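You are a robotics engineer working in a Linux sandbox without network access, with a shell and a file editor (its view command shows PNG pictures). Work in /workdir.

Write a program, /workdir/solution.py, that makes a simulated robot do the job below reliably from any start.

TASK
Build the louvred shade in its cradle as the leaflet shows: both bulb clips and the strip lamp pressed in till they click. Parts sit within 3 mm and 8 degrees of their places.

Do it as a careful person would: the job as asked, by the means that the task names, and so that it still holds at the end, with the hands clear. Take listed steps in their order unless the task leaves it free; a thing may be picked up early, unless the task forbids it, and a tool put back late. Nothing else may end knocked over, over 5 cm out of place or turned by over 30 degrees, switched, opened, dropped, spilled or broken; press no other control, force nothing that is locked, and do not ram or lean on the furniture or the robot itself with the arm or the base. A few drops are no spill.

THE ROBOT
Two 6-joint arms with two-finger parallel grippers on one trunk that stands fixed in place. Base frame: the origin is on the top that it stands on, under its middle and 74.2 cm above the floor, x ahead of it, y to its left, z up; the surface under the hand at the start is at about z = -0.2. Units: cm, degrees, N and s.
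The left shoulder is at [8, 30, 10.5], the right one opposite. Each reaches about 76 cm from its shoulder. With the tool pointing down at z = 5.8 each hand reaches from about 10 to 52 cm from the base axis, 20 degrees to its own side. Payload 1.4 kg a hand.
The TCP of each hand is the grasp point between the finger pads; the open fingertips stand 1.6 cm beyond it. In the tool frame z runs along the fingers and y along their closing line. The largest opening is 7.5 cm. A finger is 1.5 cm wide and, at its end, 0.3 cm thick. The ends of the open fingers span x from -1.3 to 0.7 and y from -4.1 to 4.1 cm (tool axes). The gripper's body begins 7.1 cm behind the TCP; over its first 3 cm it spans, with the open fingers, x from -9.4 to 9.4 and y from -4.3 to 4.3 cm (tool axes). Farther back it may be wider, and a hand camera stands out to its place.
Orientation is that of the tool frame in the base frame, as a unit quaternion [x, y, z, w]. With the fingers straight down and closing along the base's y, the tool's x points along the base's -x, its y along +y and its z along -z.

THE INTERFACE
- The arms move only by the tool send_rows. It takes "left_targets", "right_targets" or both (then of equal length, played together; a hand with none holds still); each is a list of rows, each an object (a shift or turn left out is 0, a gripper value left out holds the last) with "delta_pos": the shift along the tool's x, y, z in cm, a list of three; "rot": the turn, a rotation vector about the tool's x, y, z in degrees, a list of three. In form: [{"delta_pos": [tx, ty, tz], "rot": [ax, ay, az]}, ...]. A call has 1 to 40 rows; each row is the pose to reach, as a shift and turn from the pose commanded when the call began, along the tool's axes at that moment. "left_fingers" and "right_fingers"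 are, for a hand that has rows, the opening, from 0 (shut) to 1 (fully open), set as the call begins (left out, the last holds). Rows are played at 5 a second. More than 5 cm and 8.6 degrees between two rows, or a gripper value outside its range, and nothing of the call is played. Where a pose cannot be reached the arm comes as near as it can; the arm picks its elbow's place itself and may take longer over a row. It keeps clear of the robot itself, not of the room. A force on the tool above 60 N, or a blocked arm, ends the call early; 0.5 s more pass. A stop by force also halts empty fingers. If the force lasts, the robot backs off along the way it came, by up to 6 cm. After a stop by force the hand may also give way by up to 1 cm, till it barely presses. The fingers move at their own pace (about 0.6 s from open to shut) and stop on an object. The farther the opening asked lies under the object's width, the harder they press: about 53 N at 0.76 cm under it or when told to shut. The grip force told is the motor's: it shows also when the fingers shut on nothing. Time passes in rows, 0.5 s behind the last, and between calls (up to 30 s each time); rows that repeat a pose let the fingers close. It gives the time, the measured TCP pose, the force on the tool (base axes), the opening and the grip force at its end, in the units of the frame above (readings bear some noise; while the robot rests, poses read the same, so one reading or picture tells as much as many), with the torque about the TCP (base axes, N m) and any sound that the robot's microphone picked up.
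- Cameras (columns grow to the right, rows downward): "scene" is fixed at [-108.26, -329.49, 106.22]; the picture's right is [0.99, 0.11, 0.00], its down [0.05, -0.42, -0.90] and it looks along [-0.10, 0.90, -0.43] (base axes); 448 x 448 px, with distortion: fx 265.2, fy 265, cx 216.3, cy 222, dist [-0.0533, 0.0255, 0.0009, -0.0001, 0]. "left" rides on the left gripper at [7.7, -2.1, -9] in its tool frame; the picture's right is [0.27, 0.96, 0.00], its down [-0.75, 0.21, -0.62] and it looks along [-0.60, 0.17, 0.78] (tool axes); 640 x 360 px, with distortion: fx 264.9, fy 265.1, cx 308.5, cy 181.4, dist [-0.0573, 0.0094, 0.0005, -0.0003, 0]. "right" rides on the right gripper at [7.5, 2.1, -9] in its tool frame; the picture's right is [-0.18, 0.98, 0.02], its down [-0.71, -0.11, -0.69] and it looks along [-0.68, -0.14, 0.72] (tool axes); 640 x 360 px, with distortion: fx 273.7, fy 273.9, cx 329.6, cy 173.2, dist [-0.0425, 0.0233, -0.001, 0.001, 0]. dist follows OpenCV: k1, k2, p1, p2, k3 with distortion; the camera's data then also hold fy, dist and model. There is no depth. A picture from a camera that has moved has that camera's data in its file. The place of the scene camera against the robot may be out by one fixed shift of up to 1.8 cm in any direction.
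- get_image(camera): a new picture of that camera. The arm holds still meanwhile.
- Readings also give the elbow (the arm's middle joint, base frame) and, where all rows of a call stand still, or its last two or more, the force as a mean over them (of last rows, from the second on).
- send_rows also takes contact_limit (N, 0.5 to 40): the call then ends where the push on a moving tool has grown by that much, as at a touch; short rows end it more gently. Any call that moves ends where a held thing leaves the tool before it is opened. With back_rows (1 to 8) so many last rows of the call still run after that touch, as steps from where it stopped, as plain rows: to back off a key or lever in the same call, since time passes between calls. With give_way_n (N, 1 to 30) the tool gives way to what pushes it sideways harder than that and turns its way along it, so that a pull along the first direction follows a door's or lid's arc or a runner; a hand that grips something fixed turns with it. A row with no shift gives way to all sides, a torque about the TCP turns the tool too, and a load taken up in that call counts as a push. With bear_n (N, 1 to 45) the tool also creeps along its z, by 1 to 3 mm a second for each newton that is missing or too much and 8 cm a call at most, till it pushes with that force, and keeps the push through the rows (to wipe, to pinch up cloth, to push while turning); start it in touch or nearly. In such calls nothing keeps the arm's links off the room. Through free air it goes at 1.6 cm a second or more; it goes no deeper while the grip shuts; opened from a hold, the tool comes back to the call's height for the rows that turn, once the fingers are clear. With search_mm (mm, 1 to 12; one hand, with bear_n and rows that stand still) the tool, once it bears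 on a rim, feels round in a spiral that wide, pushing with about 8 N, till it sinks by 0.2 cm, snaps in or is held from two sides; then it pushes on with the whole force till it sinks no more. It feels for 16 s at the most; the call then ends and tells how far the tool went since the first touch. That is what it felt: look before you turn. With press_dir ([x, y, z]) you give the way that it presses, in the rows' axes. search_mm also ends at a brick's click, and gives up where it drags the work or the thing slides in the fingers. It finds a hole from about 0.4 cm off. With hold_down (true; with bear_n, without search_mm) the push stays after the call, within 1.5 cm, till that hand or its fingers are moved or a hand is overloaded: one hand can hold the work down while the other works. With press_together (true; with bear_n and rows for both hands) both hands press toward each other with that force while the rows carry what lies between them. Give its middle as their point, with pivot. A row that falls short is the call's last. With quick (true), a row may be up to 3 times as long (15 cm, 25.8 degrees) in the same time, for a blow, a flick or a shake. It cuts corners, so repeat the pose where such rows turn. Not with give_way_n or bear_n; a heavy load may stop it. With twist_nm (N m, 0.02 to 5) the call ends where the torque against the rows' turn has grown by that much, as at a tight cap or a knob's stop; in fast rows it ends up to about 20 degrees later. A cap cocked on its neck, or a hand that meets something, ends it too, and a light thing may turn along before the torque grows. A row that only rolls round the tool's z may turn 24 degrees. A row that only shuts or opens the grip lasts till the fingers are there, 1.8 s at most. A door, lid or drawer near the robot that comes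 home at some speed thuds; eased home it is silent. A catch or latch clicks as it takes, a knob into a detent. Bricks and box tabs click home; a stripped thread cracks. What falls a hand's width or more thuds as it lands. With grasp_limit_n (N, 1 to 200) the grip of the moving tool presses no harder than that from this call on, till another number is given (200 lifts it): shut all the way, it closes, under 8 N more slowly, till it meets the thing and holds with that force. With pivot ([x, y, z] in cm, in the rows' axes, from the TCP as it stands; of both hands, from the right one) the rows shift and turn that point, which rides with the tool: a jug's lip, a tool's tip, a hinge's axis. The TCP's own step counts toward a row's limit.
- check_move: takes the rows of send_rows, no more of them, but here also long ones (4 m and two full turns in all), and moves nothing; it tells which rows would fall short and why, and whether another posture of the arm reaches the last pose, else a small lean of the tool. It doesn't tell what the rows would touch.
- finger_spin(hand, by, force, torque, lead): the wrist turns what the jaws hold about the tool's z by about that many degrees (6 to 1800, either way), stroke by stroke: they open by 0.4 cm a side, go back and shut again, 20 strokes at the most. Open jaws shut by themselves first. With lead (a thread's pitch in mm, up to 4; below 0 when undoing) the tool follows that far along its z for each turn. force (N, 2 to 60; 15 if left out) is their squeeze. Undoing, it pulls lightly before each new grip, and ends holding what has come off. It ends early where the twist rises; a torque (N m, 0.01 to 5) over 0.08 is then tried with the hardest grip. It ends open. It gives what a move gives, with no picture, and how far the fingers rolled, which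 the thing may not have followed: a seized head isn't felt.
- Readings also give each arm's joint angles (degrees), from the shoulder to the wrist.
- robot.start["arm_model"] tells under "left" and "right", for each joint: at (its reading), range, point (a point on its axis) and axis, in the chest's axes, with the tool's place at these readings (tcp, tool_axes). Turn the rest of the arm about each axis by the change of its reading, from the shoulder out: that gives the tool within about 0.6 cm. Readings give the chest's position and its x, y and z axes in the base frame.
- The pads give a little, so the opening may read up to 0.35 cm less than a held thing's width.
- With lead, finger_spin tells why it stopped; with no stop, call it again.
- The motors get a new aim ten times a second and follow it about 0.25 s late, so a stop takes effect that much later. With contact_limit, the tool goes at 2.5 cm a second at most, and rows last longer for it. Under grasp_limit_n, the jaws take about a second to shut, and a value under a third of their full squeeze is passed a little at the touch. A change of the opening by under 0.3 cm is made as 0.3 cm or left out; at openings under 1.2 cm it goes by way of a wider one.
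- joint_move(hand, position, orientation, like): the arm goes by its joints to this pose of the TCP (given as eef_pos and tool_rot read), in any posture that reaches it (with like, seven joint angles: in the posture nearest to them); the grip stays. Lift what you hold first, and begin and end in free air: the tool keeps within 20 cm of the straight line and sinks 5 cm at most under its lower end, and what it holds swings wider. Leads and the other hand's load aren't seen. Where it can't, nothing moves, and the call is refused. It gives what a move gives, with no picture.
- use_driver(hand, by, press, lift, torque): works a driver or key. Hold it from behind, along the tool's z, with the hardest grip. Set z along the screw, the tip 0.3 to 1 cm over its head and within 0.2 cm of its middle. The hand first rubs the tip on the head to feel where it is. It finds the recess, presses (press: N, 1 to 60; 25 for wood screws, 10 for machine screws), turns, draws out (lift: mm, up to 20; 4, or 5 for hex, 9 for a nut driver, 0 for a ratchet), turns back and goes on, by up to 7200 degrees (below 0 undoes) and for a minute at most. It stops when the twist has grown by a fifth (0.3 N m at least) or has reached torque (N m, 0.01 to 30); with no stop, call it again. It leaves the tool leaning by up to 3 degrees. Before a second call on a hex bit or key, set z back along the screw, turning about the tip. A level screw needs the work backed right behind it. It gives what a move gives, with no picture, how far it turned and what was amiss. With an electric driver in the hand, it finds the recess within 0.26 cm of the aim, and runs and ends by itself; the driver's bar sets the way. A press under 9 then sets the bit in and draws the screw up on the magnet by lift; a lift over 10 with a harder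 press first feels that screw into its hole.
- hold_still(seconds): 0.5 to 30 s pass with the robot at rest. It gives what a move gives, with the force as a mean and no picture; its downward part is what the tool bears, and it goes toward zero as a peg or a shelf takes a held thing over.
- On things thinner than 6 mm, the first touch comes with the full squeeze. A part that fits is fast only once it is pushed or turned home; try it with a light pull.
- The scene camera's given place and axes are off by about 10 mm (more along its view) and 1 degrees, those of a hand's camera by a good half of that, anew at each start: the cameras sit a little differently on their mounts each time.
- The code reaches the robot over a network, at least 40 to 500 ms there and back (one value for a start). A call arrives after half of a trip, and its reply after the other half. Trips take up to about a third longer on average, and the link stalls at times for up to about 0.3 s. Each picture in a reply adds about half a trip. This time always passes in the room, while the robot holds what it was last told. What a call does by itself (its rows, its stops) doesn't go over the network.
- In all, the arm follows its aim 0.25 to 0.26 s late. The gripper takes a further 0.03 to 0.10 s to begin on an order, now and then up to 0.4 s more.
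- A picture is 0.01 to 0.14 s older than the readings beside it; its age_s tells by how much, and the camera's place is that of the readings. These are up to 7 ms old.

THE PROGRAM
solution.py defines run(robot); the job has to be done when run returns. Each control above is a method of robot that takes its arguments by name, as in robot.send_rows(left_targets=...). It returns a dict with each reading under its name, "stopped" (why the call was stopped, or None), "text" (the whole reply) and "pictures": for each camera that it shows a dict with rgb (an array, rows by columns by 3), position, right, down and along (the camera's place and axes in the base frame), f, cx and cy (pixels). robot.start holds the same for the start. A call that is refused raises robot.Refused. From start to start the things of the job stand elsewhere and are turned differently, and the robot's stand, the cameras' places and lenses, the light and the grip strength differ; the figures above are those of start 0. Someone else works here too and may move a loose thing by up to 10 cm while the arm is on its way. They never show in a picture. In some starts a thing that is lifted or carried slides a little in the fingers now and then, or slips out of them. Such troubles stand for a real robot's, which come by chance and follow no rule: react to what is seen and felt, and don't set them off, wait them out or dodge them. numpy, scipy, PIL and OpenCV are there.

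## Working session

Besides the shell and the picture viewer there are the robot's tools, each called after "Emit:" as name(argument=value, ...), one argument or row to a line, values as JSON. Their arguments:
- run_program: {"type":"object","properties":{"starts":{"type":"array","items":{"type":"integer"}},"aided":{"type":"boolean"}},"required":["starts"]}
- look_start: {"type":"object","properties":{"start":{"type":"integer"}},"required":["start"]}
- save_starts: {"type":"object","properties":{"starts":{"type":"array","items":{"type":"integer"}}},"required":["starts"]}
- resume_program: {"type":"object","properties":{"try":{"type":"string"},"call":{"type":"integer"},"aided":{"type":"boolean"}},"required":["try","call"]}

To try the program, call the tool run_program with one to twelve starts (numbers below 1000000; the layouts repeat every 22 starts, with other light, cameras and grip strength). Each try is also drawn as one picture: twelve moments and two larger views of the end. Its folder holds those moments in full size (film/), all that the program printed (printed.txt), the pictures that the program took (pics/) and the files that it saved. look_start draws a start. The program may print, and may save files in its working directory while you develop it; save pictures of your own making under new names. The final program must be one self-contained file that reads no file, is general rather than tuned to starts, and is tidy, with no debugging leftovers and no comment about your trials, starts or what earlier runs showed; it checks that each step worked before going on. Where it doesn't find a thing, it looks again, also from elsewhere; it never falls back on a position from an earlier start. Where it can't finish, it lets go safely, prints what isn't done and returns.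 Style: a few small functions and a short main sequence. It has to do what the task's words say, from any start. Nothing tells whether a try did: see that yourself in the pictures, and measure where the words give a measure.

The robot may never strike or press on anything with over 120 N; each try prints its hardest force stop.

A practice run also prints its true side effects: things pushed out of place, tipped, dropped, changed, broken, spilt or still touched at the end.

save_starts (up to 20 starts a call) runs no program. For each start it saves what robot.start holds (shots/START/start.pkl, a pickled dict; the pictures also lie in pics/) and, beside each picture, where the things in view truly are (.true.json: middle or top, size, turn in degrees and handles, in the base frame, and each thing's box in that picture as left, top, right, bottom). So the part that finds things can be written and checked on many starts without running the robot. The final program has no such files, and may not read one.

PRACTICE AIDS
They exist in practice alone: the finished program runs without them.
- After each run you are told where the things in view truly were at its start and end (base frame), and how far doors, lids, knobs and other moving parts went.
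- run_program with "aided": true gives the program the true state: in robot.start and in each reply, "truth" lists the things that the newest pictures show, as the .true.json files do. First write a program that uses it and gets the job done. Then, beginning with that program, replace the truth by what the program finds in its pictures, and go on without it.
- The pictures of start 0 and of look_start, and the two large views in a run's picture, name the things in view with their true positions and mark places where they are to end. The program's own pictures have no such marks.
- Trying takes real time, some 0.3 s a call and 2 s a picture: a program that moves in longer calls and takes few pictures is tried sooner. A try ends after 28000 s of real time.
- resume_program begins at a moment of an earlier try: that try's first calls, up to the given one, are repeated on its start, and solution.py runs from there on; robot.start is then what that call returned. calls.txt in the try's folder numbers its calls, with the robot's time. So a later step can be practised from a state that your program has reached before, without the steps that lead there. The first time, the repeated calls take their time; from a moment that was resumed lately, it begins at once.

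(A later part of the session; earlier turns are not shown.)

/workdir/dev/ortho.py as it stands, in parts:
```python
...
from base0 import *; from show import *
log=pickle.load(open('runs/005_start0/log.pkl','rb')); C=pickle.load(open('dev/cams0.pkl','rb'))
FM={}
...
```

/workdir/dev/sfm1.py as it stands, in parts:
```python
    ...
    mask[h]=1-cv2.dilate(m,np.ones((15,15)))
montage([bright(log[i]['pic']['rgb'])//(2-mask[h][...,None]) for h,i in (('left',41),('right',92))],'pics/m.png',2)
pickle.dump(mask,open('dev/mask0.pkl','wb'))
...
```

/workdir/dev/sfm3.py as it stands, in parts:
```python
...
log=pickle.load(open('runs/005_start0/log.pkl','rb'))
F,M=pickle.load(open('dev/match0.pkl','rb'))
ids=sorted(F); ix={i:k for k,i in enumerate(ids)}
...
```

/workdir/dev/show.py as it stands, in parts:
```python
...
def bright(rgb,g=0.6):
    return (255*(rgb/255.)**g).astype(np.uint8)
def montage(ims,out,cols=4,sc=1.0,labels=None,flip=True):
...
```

```bash
mkdir -p /workdir/src && cd /workdir && cat > src/a_geom.py <<'EOF'
"""Builds the louvred lampshade: trough, reflector, two clips, lamp, two cheeks, six louvres.

The arms calibrate themselves from overlapping hand-camera pictures. Solid models of the parts are
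fitted to the edges in the pictures, and one filter keeps arms, cameras and parts consistent.
Units: cm, degrees, N.
"""
import itertools

import cv2
import numpy as np
from scipy.spatial import ConvexHull
from scipy.spatial.transform import Rotation


class Trouble(Exception):
    """A step did not work."""


# ---------------------------------------------------------------- poses

def pose(p=(0, 0, 0), R=None):
    T = np.eye(4)
    T[:3, 3] = p
    if R is not None:
        T[:3, :3] = R
    return T


def shift(x=0., y=0., z=0.):
    return pose((x, y, z))


def twist(v):
    """The pose made of the shift v[:3] and the rotation vector v[3:]."""
    return pose(v[:3], cv2.Rodrigues(np.radians(v[3:]))[0])


def untwist(T):
    return np.r_[T[:3, 3], Rotation.from_matrix(T[:3, :3]).as_rotvec(degrees=True)]


def turn(axis, angle):
    i, j = {'x': (1, 2), 'y': (2, 0), 'z': (0, 1)}[axis]
    c, s = np.cos(np.radians(angle)), np.sin(np.radians(angle))
    T = np.eye(4)
    T[i, i], T[i, j], T[j, i], T[j, j] = c, -s, s, c
    return T


def inv(T):
    return pose(-T[:3, :3].T @ T[:3, 3], T[:3, :3].T)


def apply(T, points):
    return points @ T[:3, :3].T + T[:3, 3]


def norm(v):
    return np.sqrt(np.sum(np.square(v), -1))


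def unit(v):
    return v / (norm(v)[..., None] + 1e-12)


def cross(a, b):
    return a[..., [1, 2, 0]] * b[..., [2, 0, 1]] - a[..., [2, 0, 1]] * b[..., [1, 2, 0]]


DOWN = turn('y', 180)


EOF
cat > src/b_shapes.py <<'EOF'
# ---------------------------------------------------------------- solid models

def hull(vertices):
    """Face planes of a convex solid, and its edges as (start, end, normal, normal)."""
    h = ConvexHull(vertices)
    planes = h.equations[np.unique(h.equations.round(4) + 0., axis=0, return_index=True)[1]]
    edges = []
    for i, k in itertools.product(range(len(h.simplices)), range(3)):
        j = h.neighbors[i, k]
        if i < j and h.equations[i, :3] @ h.equations[j, :3] < 0.995:
            a, b = np.delete(h.simplices[i], k)
            edges.append((h.points[a], h.points[b], h.equations[i, :3], h.equations[j, :3]))
    return planes, edges


def along(a, b, step):
    n = max(1, round(norm(b - a) / step))
    return a + (b - a) * ((np.arange(n) + 0.5) / n)[:, None]


class Shape:
    """A union of convex solids, with points strung along the edges that a camera can see.

    rings are flat outlines on upward faces; plain solids hide and obstruct but show no edges.
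    """

    def __init__(self, solids, rings=(), plain=(), step=0.15):
        self.solids = [np.array(s, float) for s in (*solids, *plain)]
        hulls = [hull(s) for s in self.solids]
        self.planes = np.vstack([p for p, _ in hulls]).astype(np.float32)
        self.first = np.cumsum([0] + [len(p) for p, _ in hulls[:-1]])
        self.corners = np.vstack(self.solids)
        self.low, self.high = self.corners.min(0), self.corners.max(0)
        self.step = step
        rows, skin = [np.zeros((0, 12))], [self.corners]
        for i, (_, edges) in enumerate(hulls):
            for a, b, n1, n2 in edges:
                skin.append(along(a, b, 0.7))
                if i < len(solids):
                    p = along(a, b, step)
                    p = p[np.delete(self.distances(p), i, 1).min(1, initial=1) > 0.02]
                    rows.append(np.c_[p, np.tile(np.r_[unit(b - a), n1, n2], (len(p), 1))])
        for ring in rings:
            tangent = unit(np.roll(ring, 1, 0) - np.roll(ring, -1, 0))
            rows.append(np.c_[ring, tangent, np.tile([0, 0, 1, 0, 0, 0], (len(ring), 1))])
        self.points, self.tangents, self.n1, self.n2 = np.split(np.vstack(rows), 4, 1)
        self.sharp = np.sum(self.n1 * self.n2, 1) < 0.6
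        skin = np.vstack(skin)
        self.skin = skin[np.unique(np.round(skin / 0.4), axis=0, return_index=True)[1]]

    def heights(self, points):
        return points.astype(np.float32) @ self.planes[:, :3].T + self.planes[:, 3]

    def distances(self, points):
        """How far each point lies outside each solid (negative: inside)."""
        return np.maximum.reduceat(self.heights(points), self.first, axis=1)

    def clearance(self, points, reach):
        near = points[np.all((points > self.low - reach) & (points < self.high + reach), 1)]
        return min(reach, self.distances(near).min()) if len(near) else reach

    def hides(self, eye, points, margin):
        """Which of the points lie behind the shape, grown by margin, as seen from eye."""
        ends = (np.array([self.low - 0.2, self.high + 0.2]) - eye)[:, None] / (points - eye + 1e-9)
        hit = np.maximum(ends.min(0).max(1), 0) < np.minimum(ends.max(0).min(1), 1)
        if hit.any():
            a, b = self.heights(eye[None]) - margin, self.heights(points[hit]) - margin
            t = a / (a - b + np.float32(1e-12))
            enter = np.maximum.reduceat(np.where(a >= b, t, 0), self.first, axis=1)
            leave = np.minimum.reduceat(np.where(a < b, t, 1), self.first, axis=1)
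            hit[hit] = (enter < leave).any(1)
        return hit

    def facing(self, eye):
        """Indices of the edge points on outlines and on sharp edges turned towards eye."""
        f1, f2 = (np.sum((eye - self.points) * n, 1) > 0 for n in (self.n1, self.n2))
        return np.nonzero((f1 != f2) | (f1 & self.sharp))[0]


def box(xs, ys, zs):
    return np.array(list(itertools.product(xs, ys, zs)), float)


def slab(xs, outline):
    """An outline in the y-z plane, extruded along x."""
    return np.array([(x, y, z) for x in xs for y, z in outline], float)


def circle(x, y, z, r, n=12):
    a = np.arange(n) * 2 * np.pi / n
    return np.c_[x + r * np.cos(a), y + r * np.sin(a), np.full(n, z)]


def rod(*sections):
    """A round solid along x, from (x, radius) pairs."""
    return np.vstack([circle(0, 0, x, r, 20)[:, ::-1] for x, r in sections])


def mirrored(axes, *solids):
    signs = itertools.product(*[(1, -1) if a in axes else (1,) for a in 'xyz'])
    return [s * sign for sign in signs for s in solids]


EOF
cat > dev/params.py <<'EOF'
def f_trough(L=14,W=4.2,t=.3,H=5.6,zs=4.4,zc=4.4,p=3.2,sw=.15,c0=12.6,c1=13.55,R=2.2,px=11.05,pr=.24,ph=1.2,ph2=1.4,fl=.3):
    arc=[(np.sin(a),np.cos(a)) for a in np.radians(np.arange(0,91,18))]
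    bend=[slab((-L,L),[(W-R+r*s,R-r*c) for s,c in pair for r in (R,R-t)]) for pair in zip(arc,arc[1:])]
    cuts=[(p/2+sw,1.5*p-sw),(1.5*p+sw,2.5*p-sw),(2.5*p+sw,c0),(c1,L)]
    return ([box((-L,L),(R-W,W-R),(0,t))]+mirrored('y',*bend,box((-L,L),(W-t,W),(R,zs)),box((sw-p/2,p/2-sw),(W-t,W),(zs,H)))+mirrored('xy',*[box(c,(W-t,W),(zs,H)) for c in cuts])
      +mirrored('x',np.vstack([circle(px,0,t,pr),circle(px,0,ph,pr),circle(px,0,ph2,pr*.6)])),[])
def f_cradle(L=15.2,W=5.5,H=1.0,p0=7.3,p1=9.5,pi=4.3,po=5.5,ph=4.2,pc=3.5,pt=4.7,e0=14.15,e1=15.1,ew=2.5,eh=2.6,ec=2.1,et=14.5,sx=12.45,sy=4.55,sr=.33):
    return ([box((-L,L),(-W,W),(0,H))]+mirrored('xy',slab((p0,p1),[(pi,H),(po,H),(po,ph),(pt,ph),(pi,pc)]))+mirrored('x',slab((-ew,ew),[(e0,H),(e1,H),(e1,eh),(et,eh),(e0,ec)])[:,[1,0,2]]),
      [circle(x,y,H,sr) for x in (-sx,0,sx) for y in (-sy,sy)])
def f_reflector(L=12.4,W=1.6,t=.12,wl=9.55,wy=2.42,wz=1.35,hx=11.05,hr=.36):
    return ([box((-L,L),(-W,W),(0,t))]+mirrored('y',slab((-wl,wl),[(W,0),(wy,wz-.06),(wy-.1,wz),(W-.07,t)])),mirrored('x',circle(hx,0,t,hr)))
def f_clip(T=.88,W=1.4,H=2.9,b=1.2,i=.68):
    return ([box((-T,T),(-W,W),(0,b))]+mirrored('y',box((-T,T),(i,W),(b,H))),[])
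def f_lamp(L=11.6,r=.55,l0=9.75,r0=.9,l1=9.4,R=1.25):
    return ([rod((-l0,r0),(-l1,R),(l1,R),(l0,r0))]+mirrored('x',rod((l0,r),(L,r))),[])
def f_louvre(t=.1,W=4.7,H=2.9,c=.3):
    return ([np.vstack(mirrored('y',slab((-t,t),[(W,0),(W,H-c),(W-c,H)])))],[])
def f_cheek(t=.4,W=4.7,H=6.6,c=.6,w=3.8,zs=4.0,R=1.9):
    return ([np.vstack(mirrored('y',slab((-t,t),o))) for o in ([(W,zs),(W,H-c),(W-c,H)],[(w-R,0),(w-R*.5,R*.134),(w-R*.134,R*.5),(w,R),(w,zs)])],[])
def f_rack(L=12.4,W=4.1,H=.4,l=12.3,y0=2.5,y1=3.4,h=1.6):
    return ([box((-L,L),(-W,W),(0,H))]+mirrored('y',box((-l,l),(y0,y1),(H,h))),[])
def f_finger(z0=1.45,f0=.65,b0=-.4,i0=.02,t0=.26,z1=-1.5,t1=.65,z2=-4.7,f2=.68,b2=-4.9,i2=.33,t2=2.75):
    k=(z1-z0)/(z2-z0); f1=f0+k*(f2-f0); b1=b0+k*(b2-b0); i1=i0+k*(i2-i0)
    S=[box((b0,f0),(i0,t0),(z0,)),box((b1,f1),(i1,t1),(z1,)),box((b2,f2),(i2,t2),(z2,))]
    return ([np.vstack(S[:2]),np.vstack(S[1:])],[],[np.vstack([S[2],box((-6.5,f2),(i2+.1,3.0),(-7.1,))])])
EOF
cat > src/d_kin.py <<'EOF'
# ---------------------------------------------------------------- kinematics

UPPER_ARM, FOREARM, WRIST, CRANK = 26.4, 25.224, 7.4, 13.76
TOOL = np.array([4.4, 0, 16.63])
LINKS = [((0, 0, 0), 'z', 0), ((2, 0, 0), 'y', 0), ((0, 0, UPPER_ARM), 'y', -CRANK),
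         ((0, 0, FOREARM), 'y', CRANK), ((0, 0, WRIST), 'x', 0), ((0, 0, 0), 'z', 0)]
MASSES = np.array([0, 1.4, 1.0, 0.45, 0.4, 0.7])
MASS_CENTRES = np.array([0, 13, 12, 6, 1, 7.])
LOWEST = np.array([-148, -88, 16, -88, -88, -118.])
HIGHEST = np.array([148, 118, 175, 88, 88, 118.])
STIFFNESS = np.radians([80, 80, 80, 10, 10, 10])    # N m per degree


class Chain:
    """The joints of one arm, with the same sense of turning for both arms."""

    def __init__(self, side):
        self.side = side
        self.sign = 1 if side == 'right' else -1
        self.base = np.array([6, -30 * self.sign, 10.5])

    def links(self, q):
        frames, T = [], pose(self.base)
        for (offset, axis, bias), angle in zip(LINKS, q):
            step = turn(axis, angle + bias)
            step[:3, 3] = offset
            T = T @ step
            frames.append(T)
        return np.array(frames)

    def tool(self, q):
        return self.links(q)[-1] @ pose(TOOL)

    def screws(self, q, about=np.zeros(3)):
        """Per joint, the shift of the point `about` and the turn that one radian gives (6 x 6)."""
        frames = self.links(q)
        axes = frames[range(6), :3, ['xyz'.index(axis) for _, axis, _ in LINKS]]
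        return np.c_[cross(axes, about - frames[:, :3, 3]), axes].T

    def weight(self, q):
        """The torque of the arm's own weight on each joint (N m)."""
        frames = self.links(q)
        force = np.outer(MASSES, [0, 0, -9.81])
        centre = frames[:, :3, 3] + frames[:, :3, 2] * MASS_CENTRES[:, None]
        wrench = np.cumsum(np.c_[force, cross(centre, force)][::-1], 0)[::-1]
        return np.sum(wrench * self.screws(q).T, 1) / 100

    def solve(self, T):
        """Joint angles for tool poses (... x 4 x 4), and how many degrees they keep off the limits."""
        R = T[..., :3, :3]
        w = T[..., :3, 3] - R @ TOOL - self.base
        heading = np.arctan2(w[..., 1], w[..., 0])
        c, s = np.cos(heading)[..., None], np.sin(heading)[..., None]
        ahead, aside = c * R[..., 0, :] + s * R[..., 1, :], c * R[..., 1, :] - s * R[..., 0, :]
        pitch = np.arctan2(ahead[..., 2], R[..., 2, 2]) % (2 * np.pi)
        r, z = norm(w[..., :2]) - 2 - WRIST * np.sin(pitch), w[..., 2] - WRIST * np.cos(pitch)
        stretch = (r * r + z * z - UPPER_ARM ** 2 - FOREARM ** 2) / (2 * UPPER_ARM * FOREARM)
        elbow = np.arccos(np.clip(stretch, -1, 1))
        shoulder = np.arctan2(r, z) - np.arctan2(FOREARM * np.sin(elbow), UPPER_ARM + FOREARM * np.cos(elbow))
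        q = np.degrees(np.stack([heading, shoulder, elbow, pitch - shoulder - elbow,
                                 -np.arcsin(np.clip(aside[..., 2], -1, 1)),
                                 np.arctan2(aside[..., 0], aside[..., 1])], -1)) + [0, 0, CRANK, -CRANK, 0, 0]
        room = np.minimum(q - LOWEST, HIGHEST - q).min(-1) - 100 * np.maximum(stretch - 1, 0)
        return q, room

    def read(self, reply):
        """Joint angles from a reply, sharpened by its finer reading of the tool's position."""
        j = reply[self.side + '_joint angles']
        q = np.array([self.sign * j[0], j[1], j[3], j[4], self.sign * (j[5] - 90), self.sign * j[6]])
        p = self.tool(q)[:3, 3]
        J = np.radians(self.screws(q, p)[:3])
        return q + J.T @ np.linalg.solve(J @ J.T + 0.03 * np.eye(3), reply[self.side + '_eef_pos'] - p)


EOF
cat > src/e_view.py <<'EOF'
# ---------------------------------------------------------------- pictures

OPPONENT = np.float32([[0.33, 0.34, 0.33], [0.9, -0.9, 0], [0.35, 0.35, -0.7]])


def sample(image, uv):
    uv = uv.astype(np.float32)
    out = cv2.remap(image, uv.reshape(len(uv), -1, 2), None, cv2.INTER_LINEAR)
    return out.reshape(uv.shape[:-1] + image.shape[2:])


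class View:
    """One picture of a hand camera, with the state of both arms when it was taken."""

    def __init__(self, side, picture, postures):
        self.side, self.postures = side, postures
        self.rgb = np.asarray(picture['rgb'], np.uint8)
        self.focal = np.array([picture['f'], picture.get('fy', picture['f'])])
        self.centre = np.array([picture['cx'], picture['cy']])
        self.lens = np.array(picture.get('dist', [0] * 5), float)
        self.size = np.array(self.rgb.shape[1::-1])
        self.wobble = np.zeros(12)
        self.colour = cv2.GaussianBlur(self.rgb.astype(np.float32) @ OPPONENT.T, (0, 0), 0.6)
        self.slopes = [cv2.Sobel(self.colour, cv2.CV_32F, *d, scale=1 / 8) for d in ((1, 0), (0, 1))]
        self.grain = np.percentile(norm(self.slopes[0][::3, ::3]), 40) + 0.15

    def pixels(self, points):
        """Where points, given in the camera's axes, show in the picture."""
        xy = np.clip(points[..., :2] / np.maximum(points[..., 2:], 0.01), -1.8, 1.8)
        k1, k2, p1, p2, _ = self.lens
        r2 = np.minimum(np.sum(xy * xy, -1, keepdims=True), 3)
        bend = 1 + k1 * r2 + k2 * r2 * r2 + 2 * (xy @ [p2, p1])[..., None]
        return (xy * bend + r2 * [p2, p1]) * self.focal + self.centre

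    def shows(self, points):
        uv = self.pixels(points)
        return (points[..., 2] > 2) & np.all((uv > 3) & (uv < self.size - 4), -1)

    def rays(self, uv):
        xy = cv2.undistortPoints(((uv - self.centre) / self.focal)[:, None], np.eye(3), self.lens)
        return unit(np.c_[xy[:, 0], np.ones(len(uv))])

    def edges_near(self, uv, normal, reach):
        """Offsets (px) and clearness (0 to 1) of the picture's edges along each point's normal."""
        tangent = normal[:, ::-1] * [1, -1]
        steps = np.arange(-reach - 1, reach + 2)
        grid = (uv[:, None, None] + steps[:, None, None] * normal[:, None, None]
                + np.array([-1.5, 0, 1.5])[:, None] * tangent[:, None, None])
        gx, gy = (sample(g, grid).mean(2) for g in self.slopes)
        across, lengthwise = (norm(gx * d[:, :1, None] + gy * d[:, 1:, None]) for d in (normal, tangent))
        left, mid, right = across[:, :-2], across[:, 1:-1], across[:, 2:]
        strength = np.maximum(mid - 1.5 * lengthwise[:, 1:-1], 0) * ((mid > left) & (mid >= right))
        offset = steps[1:-1] + np.clip(0.5 * (right - left) / (2 * mid - left - right + 1e-6), -0.5, 0.5)
        clear = strength ** 2 / (strength ** 2 + (3 * self.grain) ** 2)
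        best = np.argsort(-clear, 1)[:, :2 + reach // 2]
        return np.take_along_axis(offset, best, 1), np.take_along_axis(clear, best, 1)


EOF
cat > src/f_world.py <<'EOF'
# ---------------------------------------------------------------- the estimate of arms and things

SIDES = ('left', 'right')
# Errors of an arm: joint offsets, sag per N m, gear play, shift of its base, camera mount, finger gap.
OFFSET, SAG, PLAY, BASE, MOUNT, GAP = (slice(*s) for s in ((0, 6), (6, 12), (12, 18), (18, 21), (21, 27), (27, 28)))
ARM_MEAN = np.r_[[0] * 6, [0.04] * 3, [0.25] * 3, [0.13] * 6, [0] * 10]
ARM_SPREAD = np.r_[[1.5] * 3, [3] * 3, [0.03] * 3, [0.15] * 3, [0.08] * 6, [0.3] * 3, [0.5] * 3, [0.5] * 3, 0.03]
WOBBLE = np.tile([0.04, 0.04, 0.04, 0.08, 0.08, 0.08], 2)    # joint error of a single picture


def spin_matrix(T):
    """How shifts and turns (degrees) along the axes of T move a body, about the origin (6 x 6)."""
    R = T[:3, :3]
    return np.block([[R, np.radians(cross(T[:3, 3], R.T).T)], [np.zeros((3, 3)), np.radians(R)]])


class Body:
    """A thing whose pose is kept relative to its parent: another body, a hand's side, or None."""

    def __init__(self, name, shape, index):
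        self.name, self.shape, self.index = name, shape, index
        self.parent = self.home = None


class Jaw:
    """A finger, or with no direction the body of the gripper."""

    def __init__(self, side, direction, shape):
        self.side, self.direction, self.shape = side, direction, shape


class World:
    """Mean and covariance of the arms' errors, the kit's scale and the poses of the bodies."""

    def __init__(self):
        self.chains = {side: Chain(side) for side in SIDES}
        self.mounts, self.postures, self.bodies = {}, {}, []
        self.x = np.r_[1, ARM_MEAN, ARM_MEAN]
        self.P = np.diag(np.r_[0.05, ARM_SPREAD, ARM_SPREAD] ** 2)
        self.errors = {side: 1 + len(ARM_MEAN) * i + np.arange(len(ARM_MEAN)) for i, side in enumerate(SIDES)}
        self.jaws = [Jaw(side, d, shape) for side in SIDES for d, shape in HAND.items()]

    def add(self, name, shape):
        self.bodies.append(Body(name, shape, len(self.x) + np.arange(6)))
        self.x = np.pad(self.x, (0, 6))
        self.P = np.pad(self.P, (0, 6))
        self.P[-6:, -6:] = np.eye(6)
        return self.bodies[-1]

    def put(self, body, parent, T, spread):
        """Takes the body to be at T (base frame), riding on parent, give or take spread (its own axes)."""
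        body.parent, body.home = parent, inv(self.pose(parent)) @ T
        self.x[body.index] = 0
        self.P[body.index, :] = self.P[:, body.index] = 0
        self.loosen(body, spread)

    def loosen(self, body, spread):
        self.P[body.index, body.index] += np.square(spread)

    def spread(self, body):
        return np.sqrt(self.P[body.index, body.index])

    def save(self):
        return self.x.copy(), self.P.copy(), [(b.parent, b.home) for b in self.bodies]

    def restore(self, saved):
        self.x, self.P = saved[0].copy(), saved[1].copy()
        for body, (parent, home) in zip(self.bodies, saved[2]):
            body.parent, body.home = parent, home

    @property
    def scale(self):
        return self.x[0]

    def size(self, thing):
        return self.scale if isinstance(thing, Body) else 1

    def solids(self):
        return [b for b in self.bodies if b.home is not None and b.shape] + self.jaws

    def true_joints(self, side, q, load):
        e = self.x[self.errors[side]]
        return q + e[OFFSET] + e[SAG] * load + e[PLAY] * np.tanh(load / 0.2)

    def linearise(self, thing, view=None):
        """Pose of a thing, and its motion per unit of the state and of the view's wobble."""
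        if isinstance(thing, Body):
            T, J = self.linearise(thing.parent, view)
            T = T @ thing.home @ pose(self.x[thing.index[:3]])
            J[:, thing.index] = spin_matrix(T)
            return T @ twist(self.x[thing.index] * [0, 0, 0, 1, 1, 1]), J
        postures = view.postures if view else self.postures
        if isinstance(thing, Jaw):
            T, J = self.linearise(thing.side, view)
            i = self.errors[thing.side][GAP][0]
            J[:3, i] = T[:3, 1] * thing.direction / 2
            return T @ shift(y=thing.direction * (postures[thing.side][2] + self.x[i]) / 2), J
        J = np.zeros((6, len(self.x) + 12))
        if thing is None:
            return np.eye(4), J
        q, load, _ = postures[thing]
        index, own = self.errors[thing], 6 * SIDES.index(thing) + np.arange(6)
        q = self.true_joints(thing, q, load) + (view.wobble[own] if view else 0)
        S = np.radians(self.chains[thing].screws(q, -self.x[index[BASE]]))
        J[:, index[OFFSET]] = J[:, len(self.x) + own] = S
        J[:, index[SAG]], J[:, index[PLAY]], J[:3, index[BASE]] = S * load, S * np.tanh(load / 0.2), np.eye(3)
        return pose(self.x[index[BASE]]) @ self.chains[thing].tool(q), J

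    def pose(self, thing, view=None):
        return self.linearise(thing, view)[0]

    def mount(self, side):
        return self.mounts[side] @ twist(self.x[self.errors[side][MOUNT]])

    def camera(self, view):
        T, J = self.linearise(view.side, view)
        T = T @ self.mount(view.side)
        J[:, self.errors[view.side][MOUNT]] = spin_matrix(T)
        return T, J

    def in_sight(self, view, points, own=None, solids=None):
        """Which of the points are in the picture and not hidden."""
        C = self.camera(view)[0]
        seen = view.shows(apply(inv(C), points))
        for thing in self.solids() if solids is None else solids:
            if seen.any():
                back, size = inv(self.pose(thing, view)), self.size(thing)
                margin = 0.06 if isinstance(thing, Jaw) and thing is not own else -0.02
                seen[seen] = ~thing.shape.hides(apply(back, C[:3, 3]) / size, apply(back, points[seen]) / size, margin)
        return seen

    def adjust(self, views, measure, blurs):
        """Moves the estimate to agree with the views. measure(blur) gives the evidence for one round."""
        n, prior, certainty = len(self.x), self.x.copy(), np.linalg.inv(self.P)
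        columns = {v: np.r_[:n, n + 12 * i:n + 12 * i + 12] for i, v in enumerate(views)}
        for blur in blurs:
            evidence = measure(blur)
            for fade in (1, 0.8, 0.6):
                H = np.diag(np.r_[np.zeros(n), np.tile(WOBBLE ** -2, len(views))])
                H[:n, :n] = certainty
                g = H @ np.concatenate([prior - self.x] + [-v.wobble for v in views])
                cameras = {v: self.camera(v) for v in views}
                for item in evidence:
                    rows, misses, motions = item.equations(self, cameras, blur * fade)
                    A = np.zeros((rows.shape[1], len(H)))
                    for view, motion in motions:
                        A[:, columns[view]] += motion
                    used = np.nonzero(A.any(0))[0]
                    A = A[:, used]
                    H[np.ix_(used, used)] += A.T @ (rows.T @ rows) @ A
                    g[used] += A.T @ (rows.T @ misses)
                step = np.linalg.solve(H, g)
                self.x = self.x + step[:n]
                for view in views:
                    view.wobble = view.wobble + step[columns[view][n:]]
        self.P = np.linalg.inv(H)[:n, :n]

    def fit(self, views, things, blurs=(4, 2, 1.2)):
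        def measure(blur):
            outlines = [Outline(self, v, t, int(2.5 * blur) + 1) for v in views for t in things]
            return [o for o in outlines if len(o.points) > 5]
        self.adjust(views, measure, blurs)

    def support(self, views, thing):
        """How well the pictures bear out the thing's edges (0 by chance, 1 at best), and on how many points."""
        marks = np.concatenate([Outline(self, v, thing, 6).marks() for v in views])
        return marks.sum() / (len(marks) + 5), len(marks)


class Outline:
    """Evidence: the visible edge points of a thing in one view, and the picture's edges near them."""

    def __init__(self, world, view, thing, reach):
        self.view, self.thing = view, thing
        shape, size = thing.shape, world.size(thing)
        T = world.pose(thing, view)
        M = inv(world.camera(view)[0]) @ T
        i = shape.facing(inv(M)[:3, 3] / size)
        uv = view.pixels(apply(M, shape.points[i] * size))
        run = view.pixels(apply(M, (shape.points[i] + shape.tangents[i] * shape.step) * size)) - uv
        keep = np.diff(np.cumsum(np.minimum(norm(run) / 3, 1)).astype(int), prepend=0) > 0
        keep[keep] = world.in_sight(view, apply(T, shape.points[i[keep]] * size), thing)
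        self.points, self.uv, self.normal = shape.points[i[keep]], uv[keep], unit(run[keep])[:, ::-1] * [1, -1]
        self.offset = self.clear = np.zeros((0, 1))
        if keep.any():
            self.offset, self.clear = view.edges_near(self.uv, self.normal, reach)

    def marks(self):
        hit = np.max(self.clear * np.exp(-0.5 * self.offset ** 2), 1)
        return hit - 0.2 * (self.clear.sum(1) - hit)

    def equations(self, world, cameras, blur):
        (C, camera_motion), (T, motion) = cameras[self.view], world.linearise(self.thing, self.view)
        arm = self.points @ T[:3, :3].T
        points = arm * world.size(self.thing) + T[:3, 3]
        local = apply(inv(C), points)
        miss = self.offset - np.sum((self.view.pixels(local) - self.uv) * self.normal, 1)[:, None]
        odds = self.clear * np.exp(-0.5 * (miss / blur) ** 2)
        total = odds.sum(1) + 1e-9
        trust = total / (total + 0.25)
        weight = np.sqrt(trust / (1.5 + trust.sum() / 100)) / max(0.6 * blur, 0.6)
        slope = self.normal * self.view.focal / local[:, 2:]
        slope = np.c_[slope, -np.sum(slope * local[:, :2], 1) / local[:, 2]] @ C[:3, :3].T
        rows = np.c_[slope, cross(points, slope), np.sum(slope * arm, 1)]
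        growth = np.eye(1, motion.shape[1]) * isinstance(self.thing, Body)
        return (rows * weight[:, None], np.sum(odds * miss, 1) / total * weight,
                [(self.view, np.vstack([motion - camera_motion, growth]))])


class Overlap:
    """Evidence: rays of two views that point at the same spots, and so have to meet."""

    def __init__(self, views, rays):
        self.views, self.rays = views, rays

    def equations(self, world, cameras, blur):
        (A, motion_a), (B, motion_b) = (cameras[v] for v in self.views)
        a, b, t = self.rays[0] @ A[:3, :3].T, self.rays[1] @ B[:3, :3].T, A[:3, 3] - B[:3, 3]
        per_pixel = np.hypot(norm(cross(a, t)), norm(cross(b, t))) / self.views[0].focal[0]
        n = cross(a, b)
        miss = n @ t / per_pixel
        n -= np.outer(n @ t, t) / (t @ t)
        weight = 1 / (1 + (miss / blur) ** 2) / max(blur, 0.6)
        rows = np.c_[n, cross(a, cross(b, t)) + cross(A[:3, 3], n)] * (weight / per_pixel)[:, None]
        return rows, -miss * weight, list(zip(self.views, (motion_a, -motion_b)))


EOF
cat > dev/core.py <<'EOF'
import sys,pickle,time,glob,os; sys.path.insert(0,'/workdir/dev')
os.environ.setdefault('OPENBLAS_NUM_THREADS','1')
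from show import *
for f in sorted(glob.glob('/workdir/src/*.py')): exec(compile(open(f).read(),f,'exec'))
np.set_printoptions(precision=2,suppress=True,linewidth=200)
def overlay(world,view,things=None,z=2,g=0.6,crop=None):
    im=cv2.resize(bright(view.rgb,g),None,fx=z,fy=z,interpolation=cv2.INTER_CUBIC); U=[]
    for t in things or world.solids():
        o=Outline(world,view,t,6); U.append(o.uv)
        for (u,v),m in zip(o.uv,o.marks()):
            cv2.circle(im,(int((u+.5)*z),int((v+.5)*z)),1 if z>1.5 else 0,(0,255,0) if m>0.3 else (255,0,255),-1)
    if crop:
        U=np.vstack(U); c=(U.max(0)+U.min(0))/2 if len(U) else view.size/2
        x,y=np.clip(c*z-np.array(crop)/2,0,np.array(im.shape[1::-1])-crop).astype(int); im=im[y:y+crop[1],x:x+crop[0]]
    return im
def campose(p): return pose(p['position'],Rotation.from_matrix(np.array([p['right'],p['down'],p['along']]).T).as_matrix())
EOF
cat > dev/geo.py <<'EOF'
exec(open('dev/core.py').read()); exec(open('dev/params.py').read())
import inspect
def mk(f,kw={}):
    r=f(**kw); return Shape(r[0],r[1],r[2] if len(r)>2 else ())
FUN={k[2:]:v for k,v in list(globals().items()) if k.startswith('f_')}
PAR={k:{n:p.default for n,p in inspect.signature(f).parameters.items()} for k,f in FUN.items()}
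if os.path.exists('dev/par.pkl'):
    for k,v in pickle.load(open('dev/par.pkl','rb')).items(): PAR[k].update({a:b for a,b in v.items() if a in PAR[k]})
def fing(d): 
    def f(**kw):
        a,b,c=f_finger(**kw); return [s*[1,d,1] for s in a],b,[s*[1,d,1] for s in c]
    return f
HAND={1:mk(fing(1),PAR['finger']),-1:mk(fing(-1),PAR['finger']),0:Shape([],plain=[box((-9.4,1.0),(-7,7),(-10,-6.3))])}
log=pickle.load(open('runs/005_start0/log.pkl','rb'))
W=World(); V={}
for i,e in enumerate(log[:99]):
    po={}
    for h in SIDES:
        c=W.chains[h]; q=c.read(e['r']); lag=c.solve(e['cmd'])[0]-q if h==e['h'] else 0
        po[h]=(q,c.weight(q)-STIFFNESS*lag,e['r'][h+'_finger_gap'])
    V[i]=View(e['h'],e['pic'],po); V[i].i=i; W.postures=po
for h in SIDES:
    Xs=np.array([untwist(inv(W.chains[h].tool(V[i].postures[h][0]))@campose(log[i]['pic'])) for i in V if V[i].side==h]); W.mounts[h]=twist(Xs.mean(0))
F,M=pickle.load(open('dev/match0.pkl','rb')); OV=[]
for a,b,ia,ib in M:
    ok=np.linalg.norm(F[a][ia]-F[b][ib],axis=1)>0.03
    if ok.sum()>=14: OV.append(Overlap((V[a],V[b]),[unit(np.c_[F[k][j[ok]],np.ones(ok.sum())]) for k,j in ((a,ia),(b,ib))]))
B={}
def add(name,kind,T,sp): 
    B[name]=W.add(name,mk(FUN[kind],PAR[kind])); B[name].kind=kind; W.put(B[name],table,T,sp)
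table=W.add('table',None); W.put(table,None,shift(z=-.2),[.001,.001,.5,.01,.01,.001])
flat=[.5,.5,.002,.01,.01,2]
at=lambda x,y,z,yaw:shift(x,y,z)@turn('z',yaw)
add('cradle','cradle',at(37.07,-2.77,-.2,-87),flat); add('trough','trough',at(28.3,19.9,-.2,51.3),flat); add('reflector','reflector',at(19.9,-11.25,-.2,100.2),flat)
RK=at(42,-26.6,-.2,3); add('rack','rack',RK,flat)
for k,x in enumerate((-7.45,-4.35,-1.35,1.6,4.5,7.2)): add(f'l{k}','louvre',RK@shift(x,0,.38),[.2,.2,.03,.1,3,1])
for k,x in enumerate((-10.25,10.25)): add(f'c{k}','cheek',RK@shift(x,0,.38),[.2,.2,.03,.1,1,1])
add('lamp','lamp',at(48.2,.9,1.9,-86.7),[.5,.5,.3,.01,.3,2])
add('clip0','clip',at(24.05,-30.15,.66,146.5)@turn('y',90)@shift(z=-1.42),[.01,.3,.3,20,.01,.01])
for j in W.jaws: j.kind='finger'
W.x[0]=0.975; W.P[0,0]=1e-10
P0=W.P.copy(); X0=W.x.copy()
views=list(V.values())
EOF
cat > dev/t1.py <<'EOF'
exec(open('dev/geo.py').read())
t=time.time(); W.adjust(views,lambda b:OV,(20,6,2,.8)); print(time.time()-t, W.x[1:29],W.x[29:57],sep='\n')
best=[]
for yaw in range(0,360,10):
    W.put(B['clip0'],table,at(24.05,-30.15,.66,yaw)@turn('y',90)@shift(z=-1.42),[.01,.3,.3,20,.01,.01]); best.append((W.support([V[i] for i in (77,79,80,90,85)],B['clip0'])[0],yaw))
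print(sorted(best)[-4:])
W.put(B['clip0'],table,at(24.05,-30.15,.66,max(best)[1])@turn('y',90)@shift(z=-1.42),[.01,.3,.3,20,.01,.01])
montage([overlay(W,V[i],z=1.25) for i in (28,19,80,66)],'pics/m.png',2)
EOF
python3 dev/t1.py
```

```text
1.1492738723754883
[-1.51  0.19 -0.42 -3.33 -1.35 -1.28  0.04  0.04  0.03  0.19  0.25  0.21  0.16  0.13  0.13  0.07  0.16  0.08 -0.09 -0.06  0.01  0.06  0.57  0.62 -0.16  0.18  0.06  0.  ]
[-0.88 -0.05 -0.09 -0.49  0.76 -0.94  0.05  0.05  0.03  0.22  0.21  0.22  0.15  0.13  0.13  0.17  0.14  0.1   0.09  0.06 -0.01  0.17 -0.25  0.41 -0.52 -0.38 -0.43  0.  ]
[(np.float64(0.0834417828331462), 180), (np.float64(0.0868607769918478), 90), (np.float64(0.09621149661400868), 280), (np.float64(0.11551529215443358), 100)]
```

View /workdir/pics/m.png

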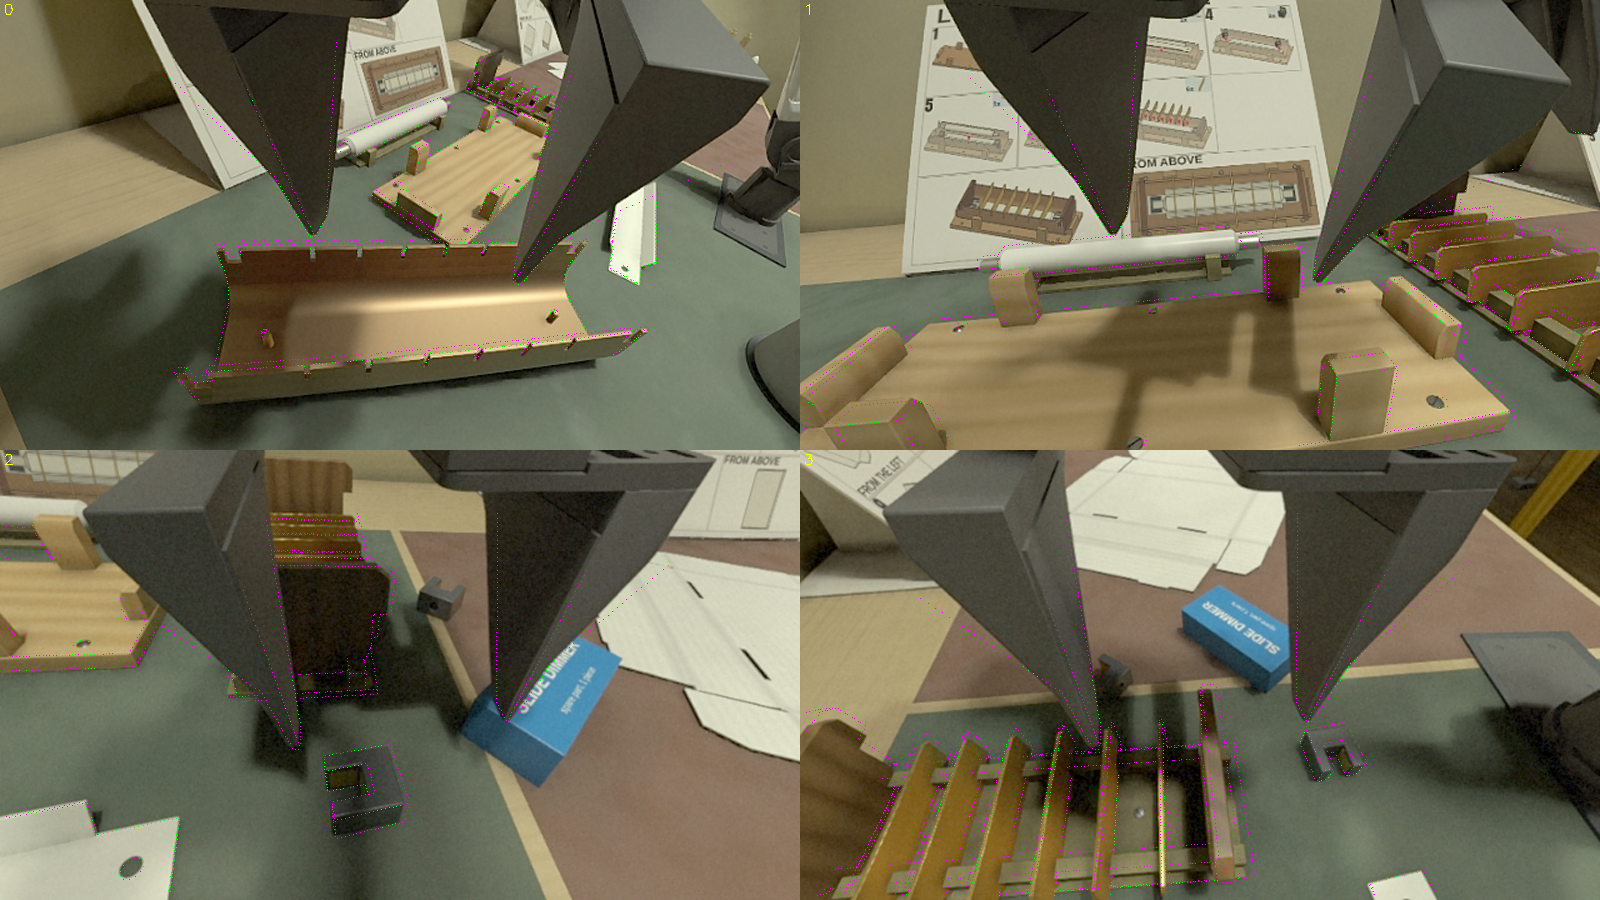

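```bash
cd /workdir && sed -i 's/at(24.05,-30.15,.66,146.5)/at(24.05,-30.15,.66,97)/; s/b2=-4.9/b2=-6.3/; s/box((-6.5,f2)/box((-8.3,f2)/' dev/geo.py dev/params.py && cat > dev/pfit.py <<'EOF'
from scipy.spatial import cKDTree
class POutline(Outline):
    def __init__(s,world,view,thing,reach):
        super().__init__(world,view,thing,reach)
        if len(s.points): s.D=thing.shape.D[thing.shape.tree.query(s.points)[1]]
        s.p0=s.points
    def equations(s,world,cameras,blur):
        ix=PIX[s.thing.kind]; s.points=s.p0+s.D@world.x[ix]
        rows,miss,[(v,A)]=super().equations(world,cameras,blur)
        R=world.pose(s.thing,s.view)[:3,:3]
        ex=np.einsum('ni,nik->nk',rows[:,:3]@R,s.D); E=np.zeros((len(ix),A.shape[1])); E[range(len(ix)),ix]=1
        return np.c_[rows,ex],miss,[(v,np.vstack([A,E]))]
def dshape(f,kw):
    S=mk(f,kw); S.tree=cKDTree(S.points); key=lambda s:np.c_[s.points,2*(s.n1+s.n2),2*np.abs(s.tangents)]; D=[]
    for k in kw:
        S2=mk(f,{**kw,k:kw[k]+0.005}); d,j=cKDTree(key(S2)).query(key(S)); e=S2.points[j]-S.points
        e-=S2.tangents[j]*np.sum(e*S2.tangents[j],1)[:,None]; e[norm(e)>0.02]=0; D.append(e/0.005)
    S.D=np.stack(D,-1); return S
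PIX={}
def setup_params():
    for k in PAR:
        PIX[k]=len(W.x)+np.arange(len(PAR[k])); W.x=np.pad(W.x,(0,len(PAR[k]))); W.P=np.pad(W.P,(0,len(PAR[k])))
        W.P[PIX[k],PIX[k]]=[(0.001 if (k,n) in FIXED else 0.3 if k=='finger' else 0.07)**2 for n in PAR[k]]
def rebuild():
    S={k:dshape(FUN[k],PAR[k]) for k in {b.kind for b in B.values()}}
    for b in B.values(): b.shape=S[b.kind]
    for d in (1,-1):
        s=dshape(fing(d),PAR['finger'])
        for j in W.jaws:
            if j.direction==d: j.shape=s
def absorb():
    for k in PAR:
        for n,i in zip(PAR[k],PIX[k]): PAR[k][n]+=W.x[i]; W.x[i]=0
def report():
    for k in PAR: print(k,' '.join(f'{n}={v:.3f}' for n,v in PAR[k].items()))
EOF
cat > dev/t1.py <<'EOF'
exec(open('dev/geo.py').read()); exec(open('dev/pfit.py').read())
FIXED=set()
setup_params(); P0=W.P.copy()
W.adjust(views,lambda b:OV,(20,6,2,.8))
def measure(blur):
    o=[POutline(W,v,t,int(2.5*blur)+1) for v in views for t in list(B.values())+[j for j in W.jaws if j.direction and j.side==v.side and (log[v.i]['tag']=='finger' or v.i%6==0)]]
    return [x for x in o if len(x.points)>5]+[Fix(o) for o in OV]
class Fix:
    def __init__(s,o): s.o=o
    def equations(s,w,c,b): return s.o.equations(w,c,0.6)
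for blur in (4,3,2,2,1.5,1.2,1,1):
    t=time.time(); rebuild(); W.P=P0.copy(); W.adjust(views,measure,(blur,)); absorb(); print(blur,time.time()-t)
rebuild(); report()
print(W.x[1:29],W.x[29:57],W.pose(table)[2,3],sep='\n')
for n,b in B.items(): print(n,untwist(W.pose(b)),untwist(inv(W.pose(B['rack']))@W.pose(b)),W.support(views,b))
print(np.std([v.wobble[6*SIDES.index(v.side):][:6] for v in views],0))
pickle.dump(PAR,open('dev/par1.pkl','wb')); pickle.dump((W.x,[v.wobble for v in views]),open('dev/state1.pkl','wb'))
montage([overlay(W,V[i],z=1.25) for i in (28,19,80,66,9,52)],'pics/m.png',2)
EOF
python3 dev/t1.py
```

```text
4 5.352614402770996
3 5.293693542480469
2 5.253315448760986
2 5.176661252975464
1.5 5.136342525482178
1.2 5.389768123626709
1 5.379328727722168
1 5.59361720085144
trough L=13.996 W=4.187 t=0.269 H=5.524 zs=4.328 zc=4.400 p=3.201 sw=0.163 c0=12.642 c1=13.571 R=2.325 px=10.992 pr=0.287 ph=1.144 ph2=1.506 fl=0.300
cradle L=15.196 W=5.576 H=1.016 p0=7.421 p1=9.593 pi=4.306 po=5.581 ph=4.441 pc=3.884 pt=4.583 e0=14.120 e1=15.204 ew=2.379 eh=3.043 ec=2.415 et=14.402 sx=12.521 sy=4.598 sr=0.315
reflector L=12.420 W=1.602 t=0.015 wl=9.499 wy=2.492 wz=1.236 hx=11.020 hr=0.350
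clip T=0.860 W=1.363 H=2.842 b=1.321 i=0.696
lamp L=11.558 r=0.170 l0=9.437 r0=1.029 l1=9.249 R=1.130
louvre t=0.002 W=4.708 H=2.858 c=0.271
cheek t=0.382 W=4.681 H=6.541 c=0.633 w=3.777 zs=4.011 R=1.908
rack L=11.963 W=3.978 H=0.031 l=11.997 y0=2.512 y1=3.496 h=1.290
finger z0=1.354 f0=0.598 b0=-0.571 i0=-0.052 t0=0.282 z1=-1.274 t1=0.753 z2=-4.957 f2=0.615 b2=-6.338 i2=0.295 t2=2.288
[-1.84  0.15 -0.36 -3.4  -1.45 -1.36  0.08  0.04  0.04  0.19  0.21  0.15  0.13  0.13  0.13  0.06  0.17  0.06  0.19 -0.12  0.06  0.06  0.55  0.63 -0.18  0.11  0.15 -0.01]
[-1.27 -0.16  0.11 -0.67  0.8  -0.23  0.03  0.04  0.03  0.11 -0.02  0.09  0.16  0.13  0.13  0.18  0.17  0.11  0.    0.12 -0.08 -0.04 -0.27  0.38 -0.6   0.14 -0.89  0.01]
-0.14104800211418606
cradle [ 37.22  -2.84  -0.48  -0.39   0.5  -86.88] [ -3.51  23.98  -0.09   0.2    0.05 -89.98] (np.float64(0.6670931446561544), 24865)
trough [28.37 19.79 -0.44  0.13  0.57 51.06] [-11.12  47.05  -0.1   -0.07  -0.09  47.96] (np.float64(0.5282444907382531), 15063)
reflector [ 20.   -11.23  -0.27   0.52   0.46 100.02] [-21.16  16.54  -0.09   0.01  -0.12  96.92] (np.float64(0.6645559311950294), 10157)
rack [ 42.02 -26.59  -0.4   -0.09   0.67   3.1 ] [0. 0. 0. 0. 0. 0.] (np.float64(0.3302200852825402), 14691)
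l0 [ 34.85 -26.97   0.05   0.24  -7.37   2.91] [-7.18  0.01  0.37  0.11 -8.04 -0.19] (np.float64(0.4244926501552452), 2171)
l1 [ 37.61 -26.85  -0.3    0.06   6.85   3.  ] [-4.42 -0.01  0.05  0.32  6.17 -0.09] (np.float64(0.5199952142704543), 2479)
l2 [ 40.51 -26.68  -0.31  -0.02   7.45   3.02] [-1.51 -0.01  0.08  0.25  6.77 -0.07] (np.float64(0.4690568885534982), 2939)
l3 [ 43.41 -26.52  -0.31   0.08   7.76   3.14] [1.4  0.   0.11 0.36 7.09 0.05] (np.float64(0.4994014199520607), 3042)
l4 [ 46.32 -26.37  -0.29  -0.69   7.58   2.8 ] [ 4.31 -0.01  0.17 -0.41  6.93 -0.29] (np.float64(0.4817878207932898), 3350)
l5 [ 49.23 -26.21  -0.34   0.16   1.18   3.25] [ 7.22 -0.    0.15  0.26  0.51  0.15] (np.float64(0.49403091057083925), 3415)
c0 [ 31.79 -27.16  -0.11  -0.21   0.77   3.15] [-10.25  -0.01   0.18  -0.12   0.11   0.05] (np.float64(0.6046337140628308), 3840)
c1 [ 52.25 -26.03  -0.38  -0.06   0.6    3.15] [10.24  0.01  0.14  0.02 -0.06  0.05] (np.float64(0.5731828252549019), 4089)
lamp [ 48.55   0.78   1.7   -0.3    0.47 -86.86] [  7.98  26.97   2.23   0.29   0.01 -89.96] (np.float64(0.4259191708386226), 6127)
clip0 [ 24.2  -31.5    0.43 -74.81  65.86  75.31] [-18.07  -3.94   0.62 -72.83  66.9   72.57] (np.float64(0.42779776661060964), 2938)
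[0.02 0.03 0.03 0.05 0.06 0.04]
```

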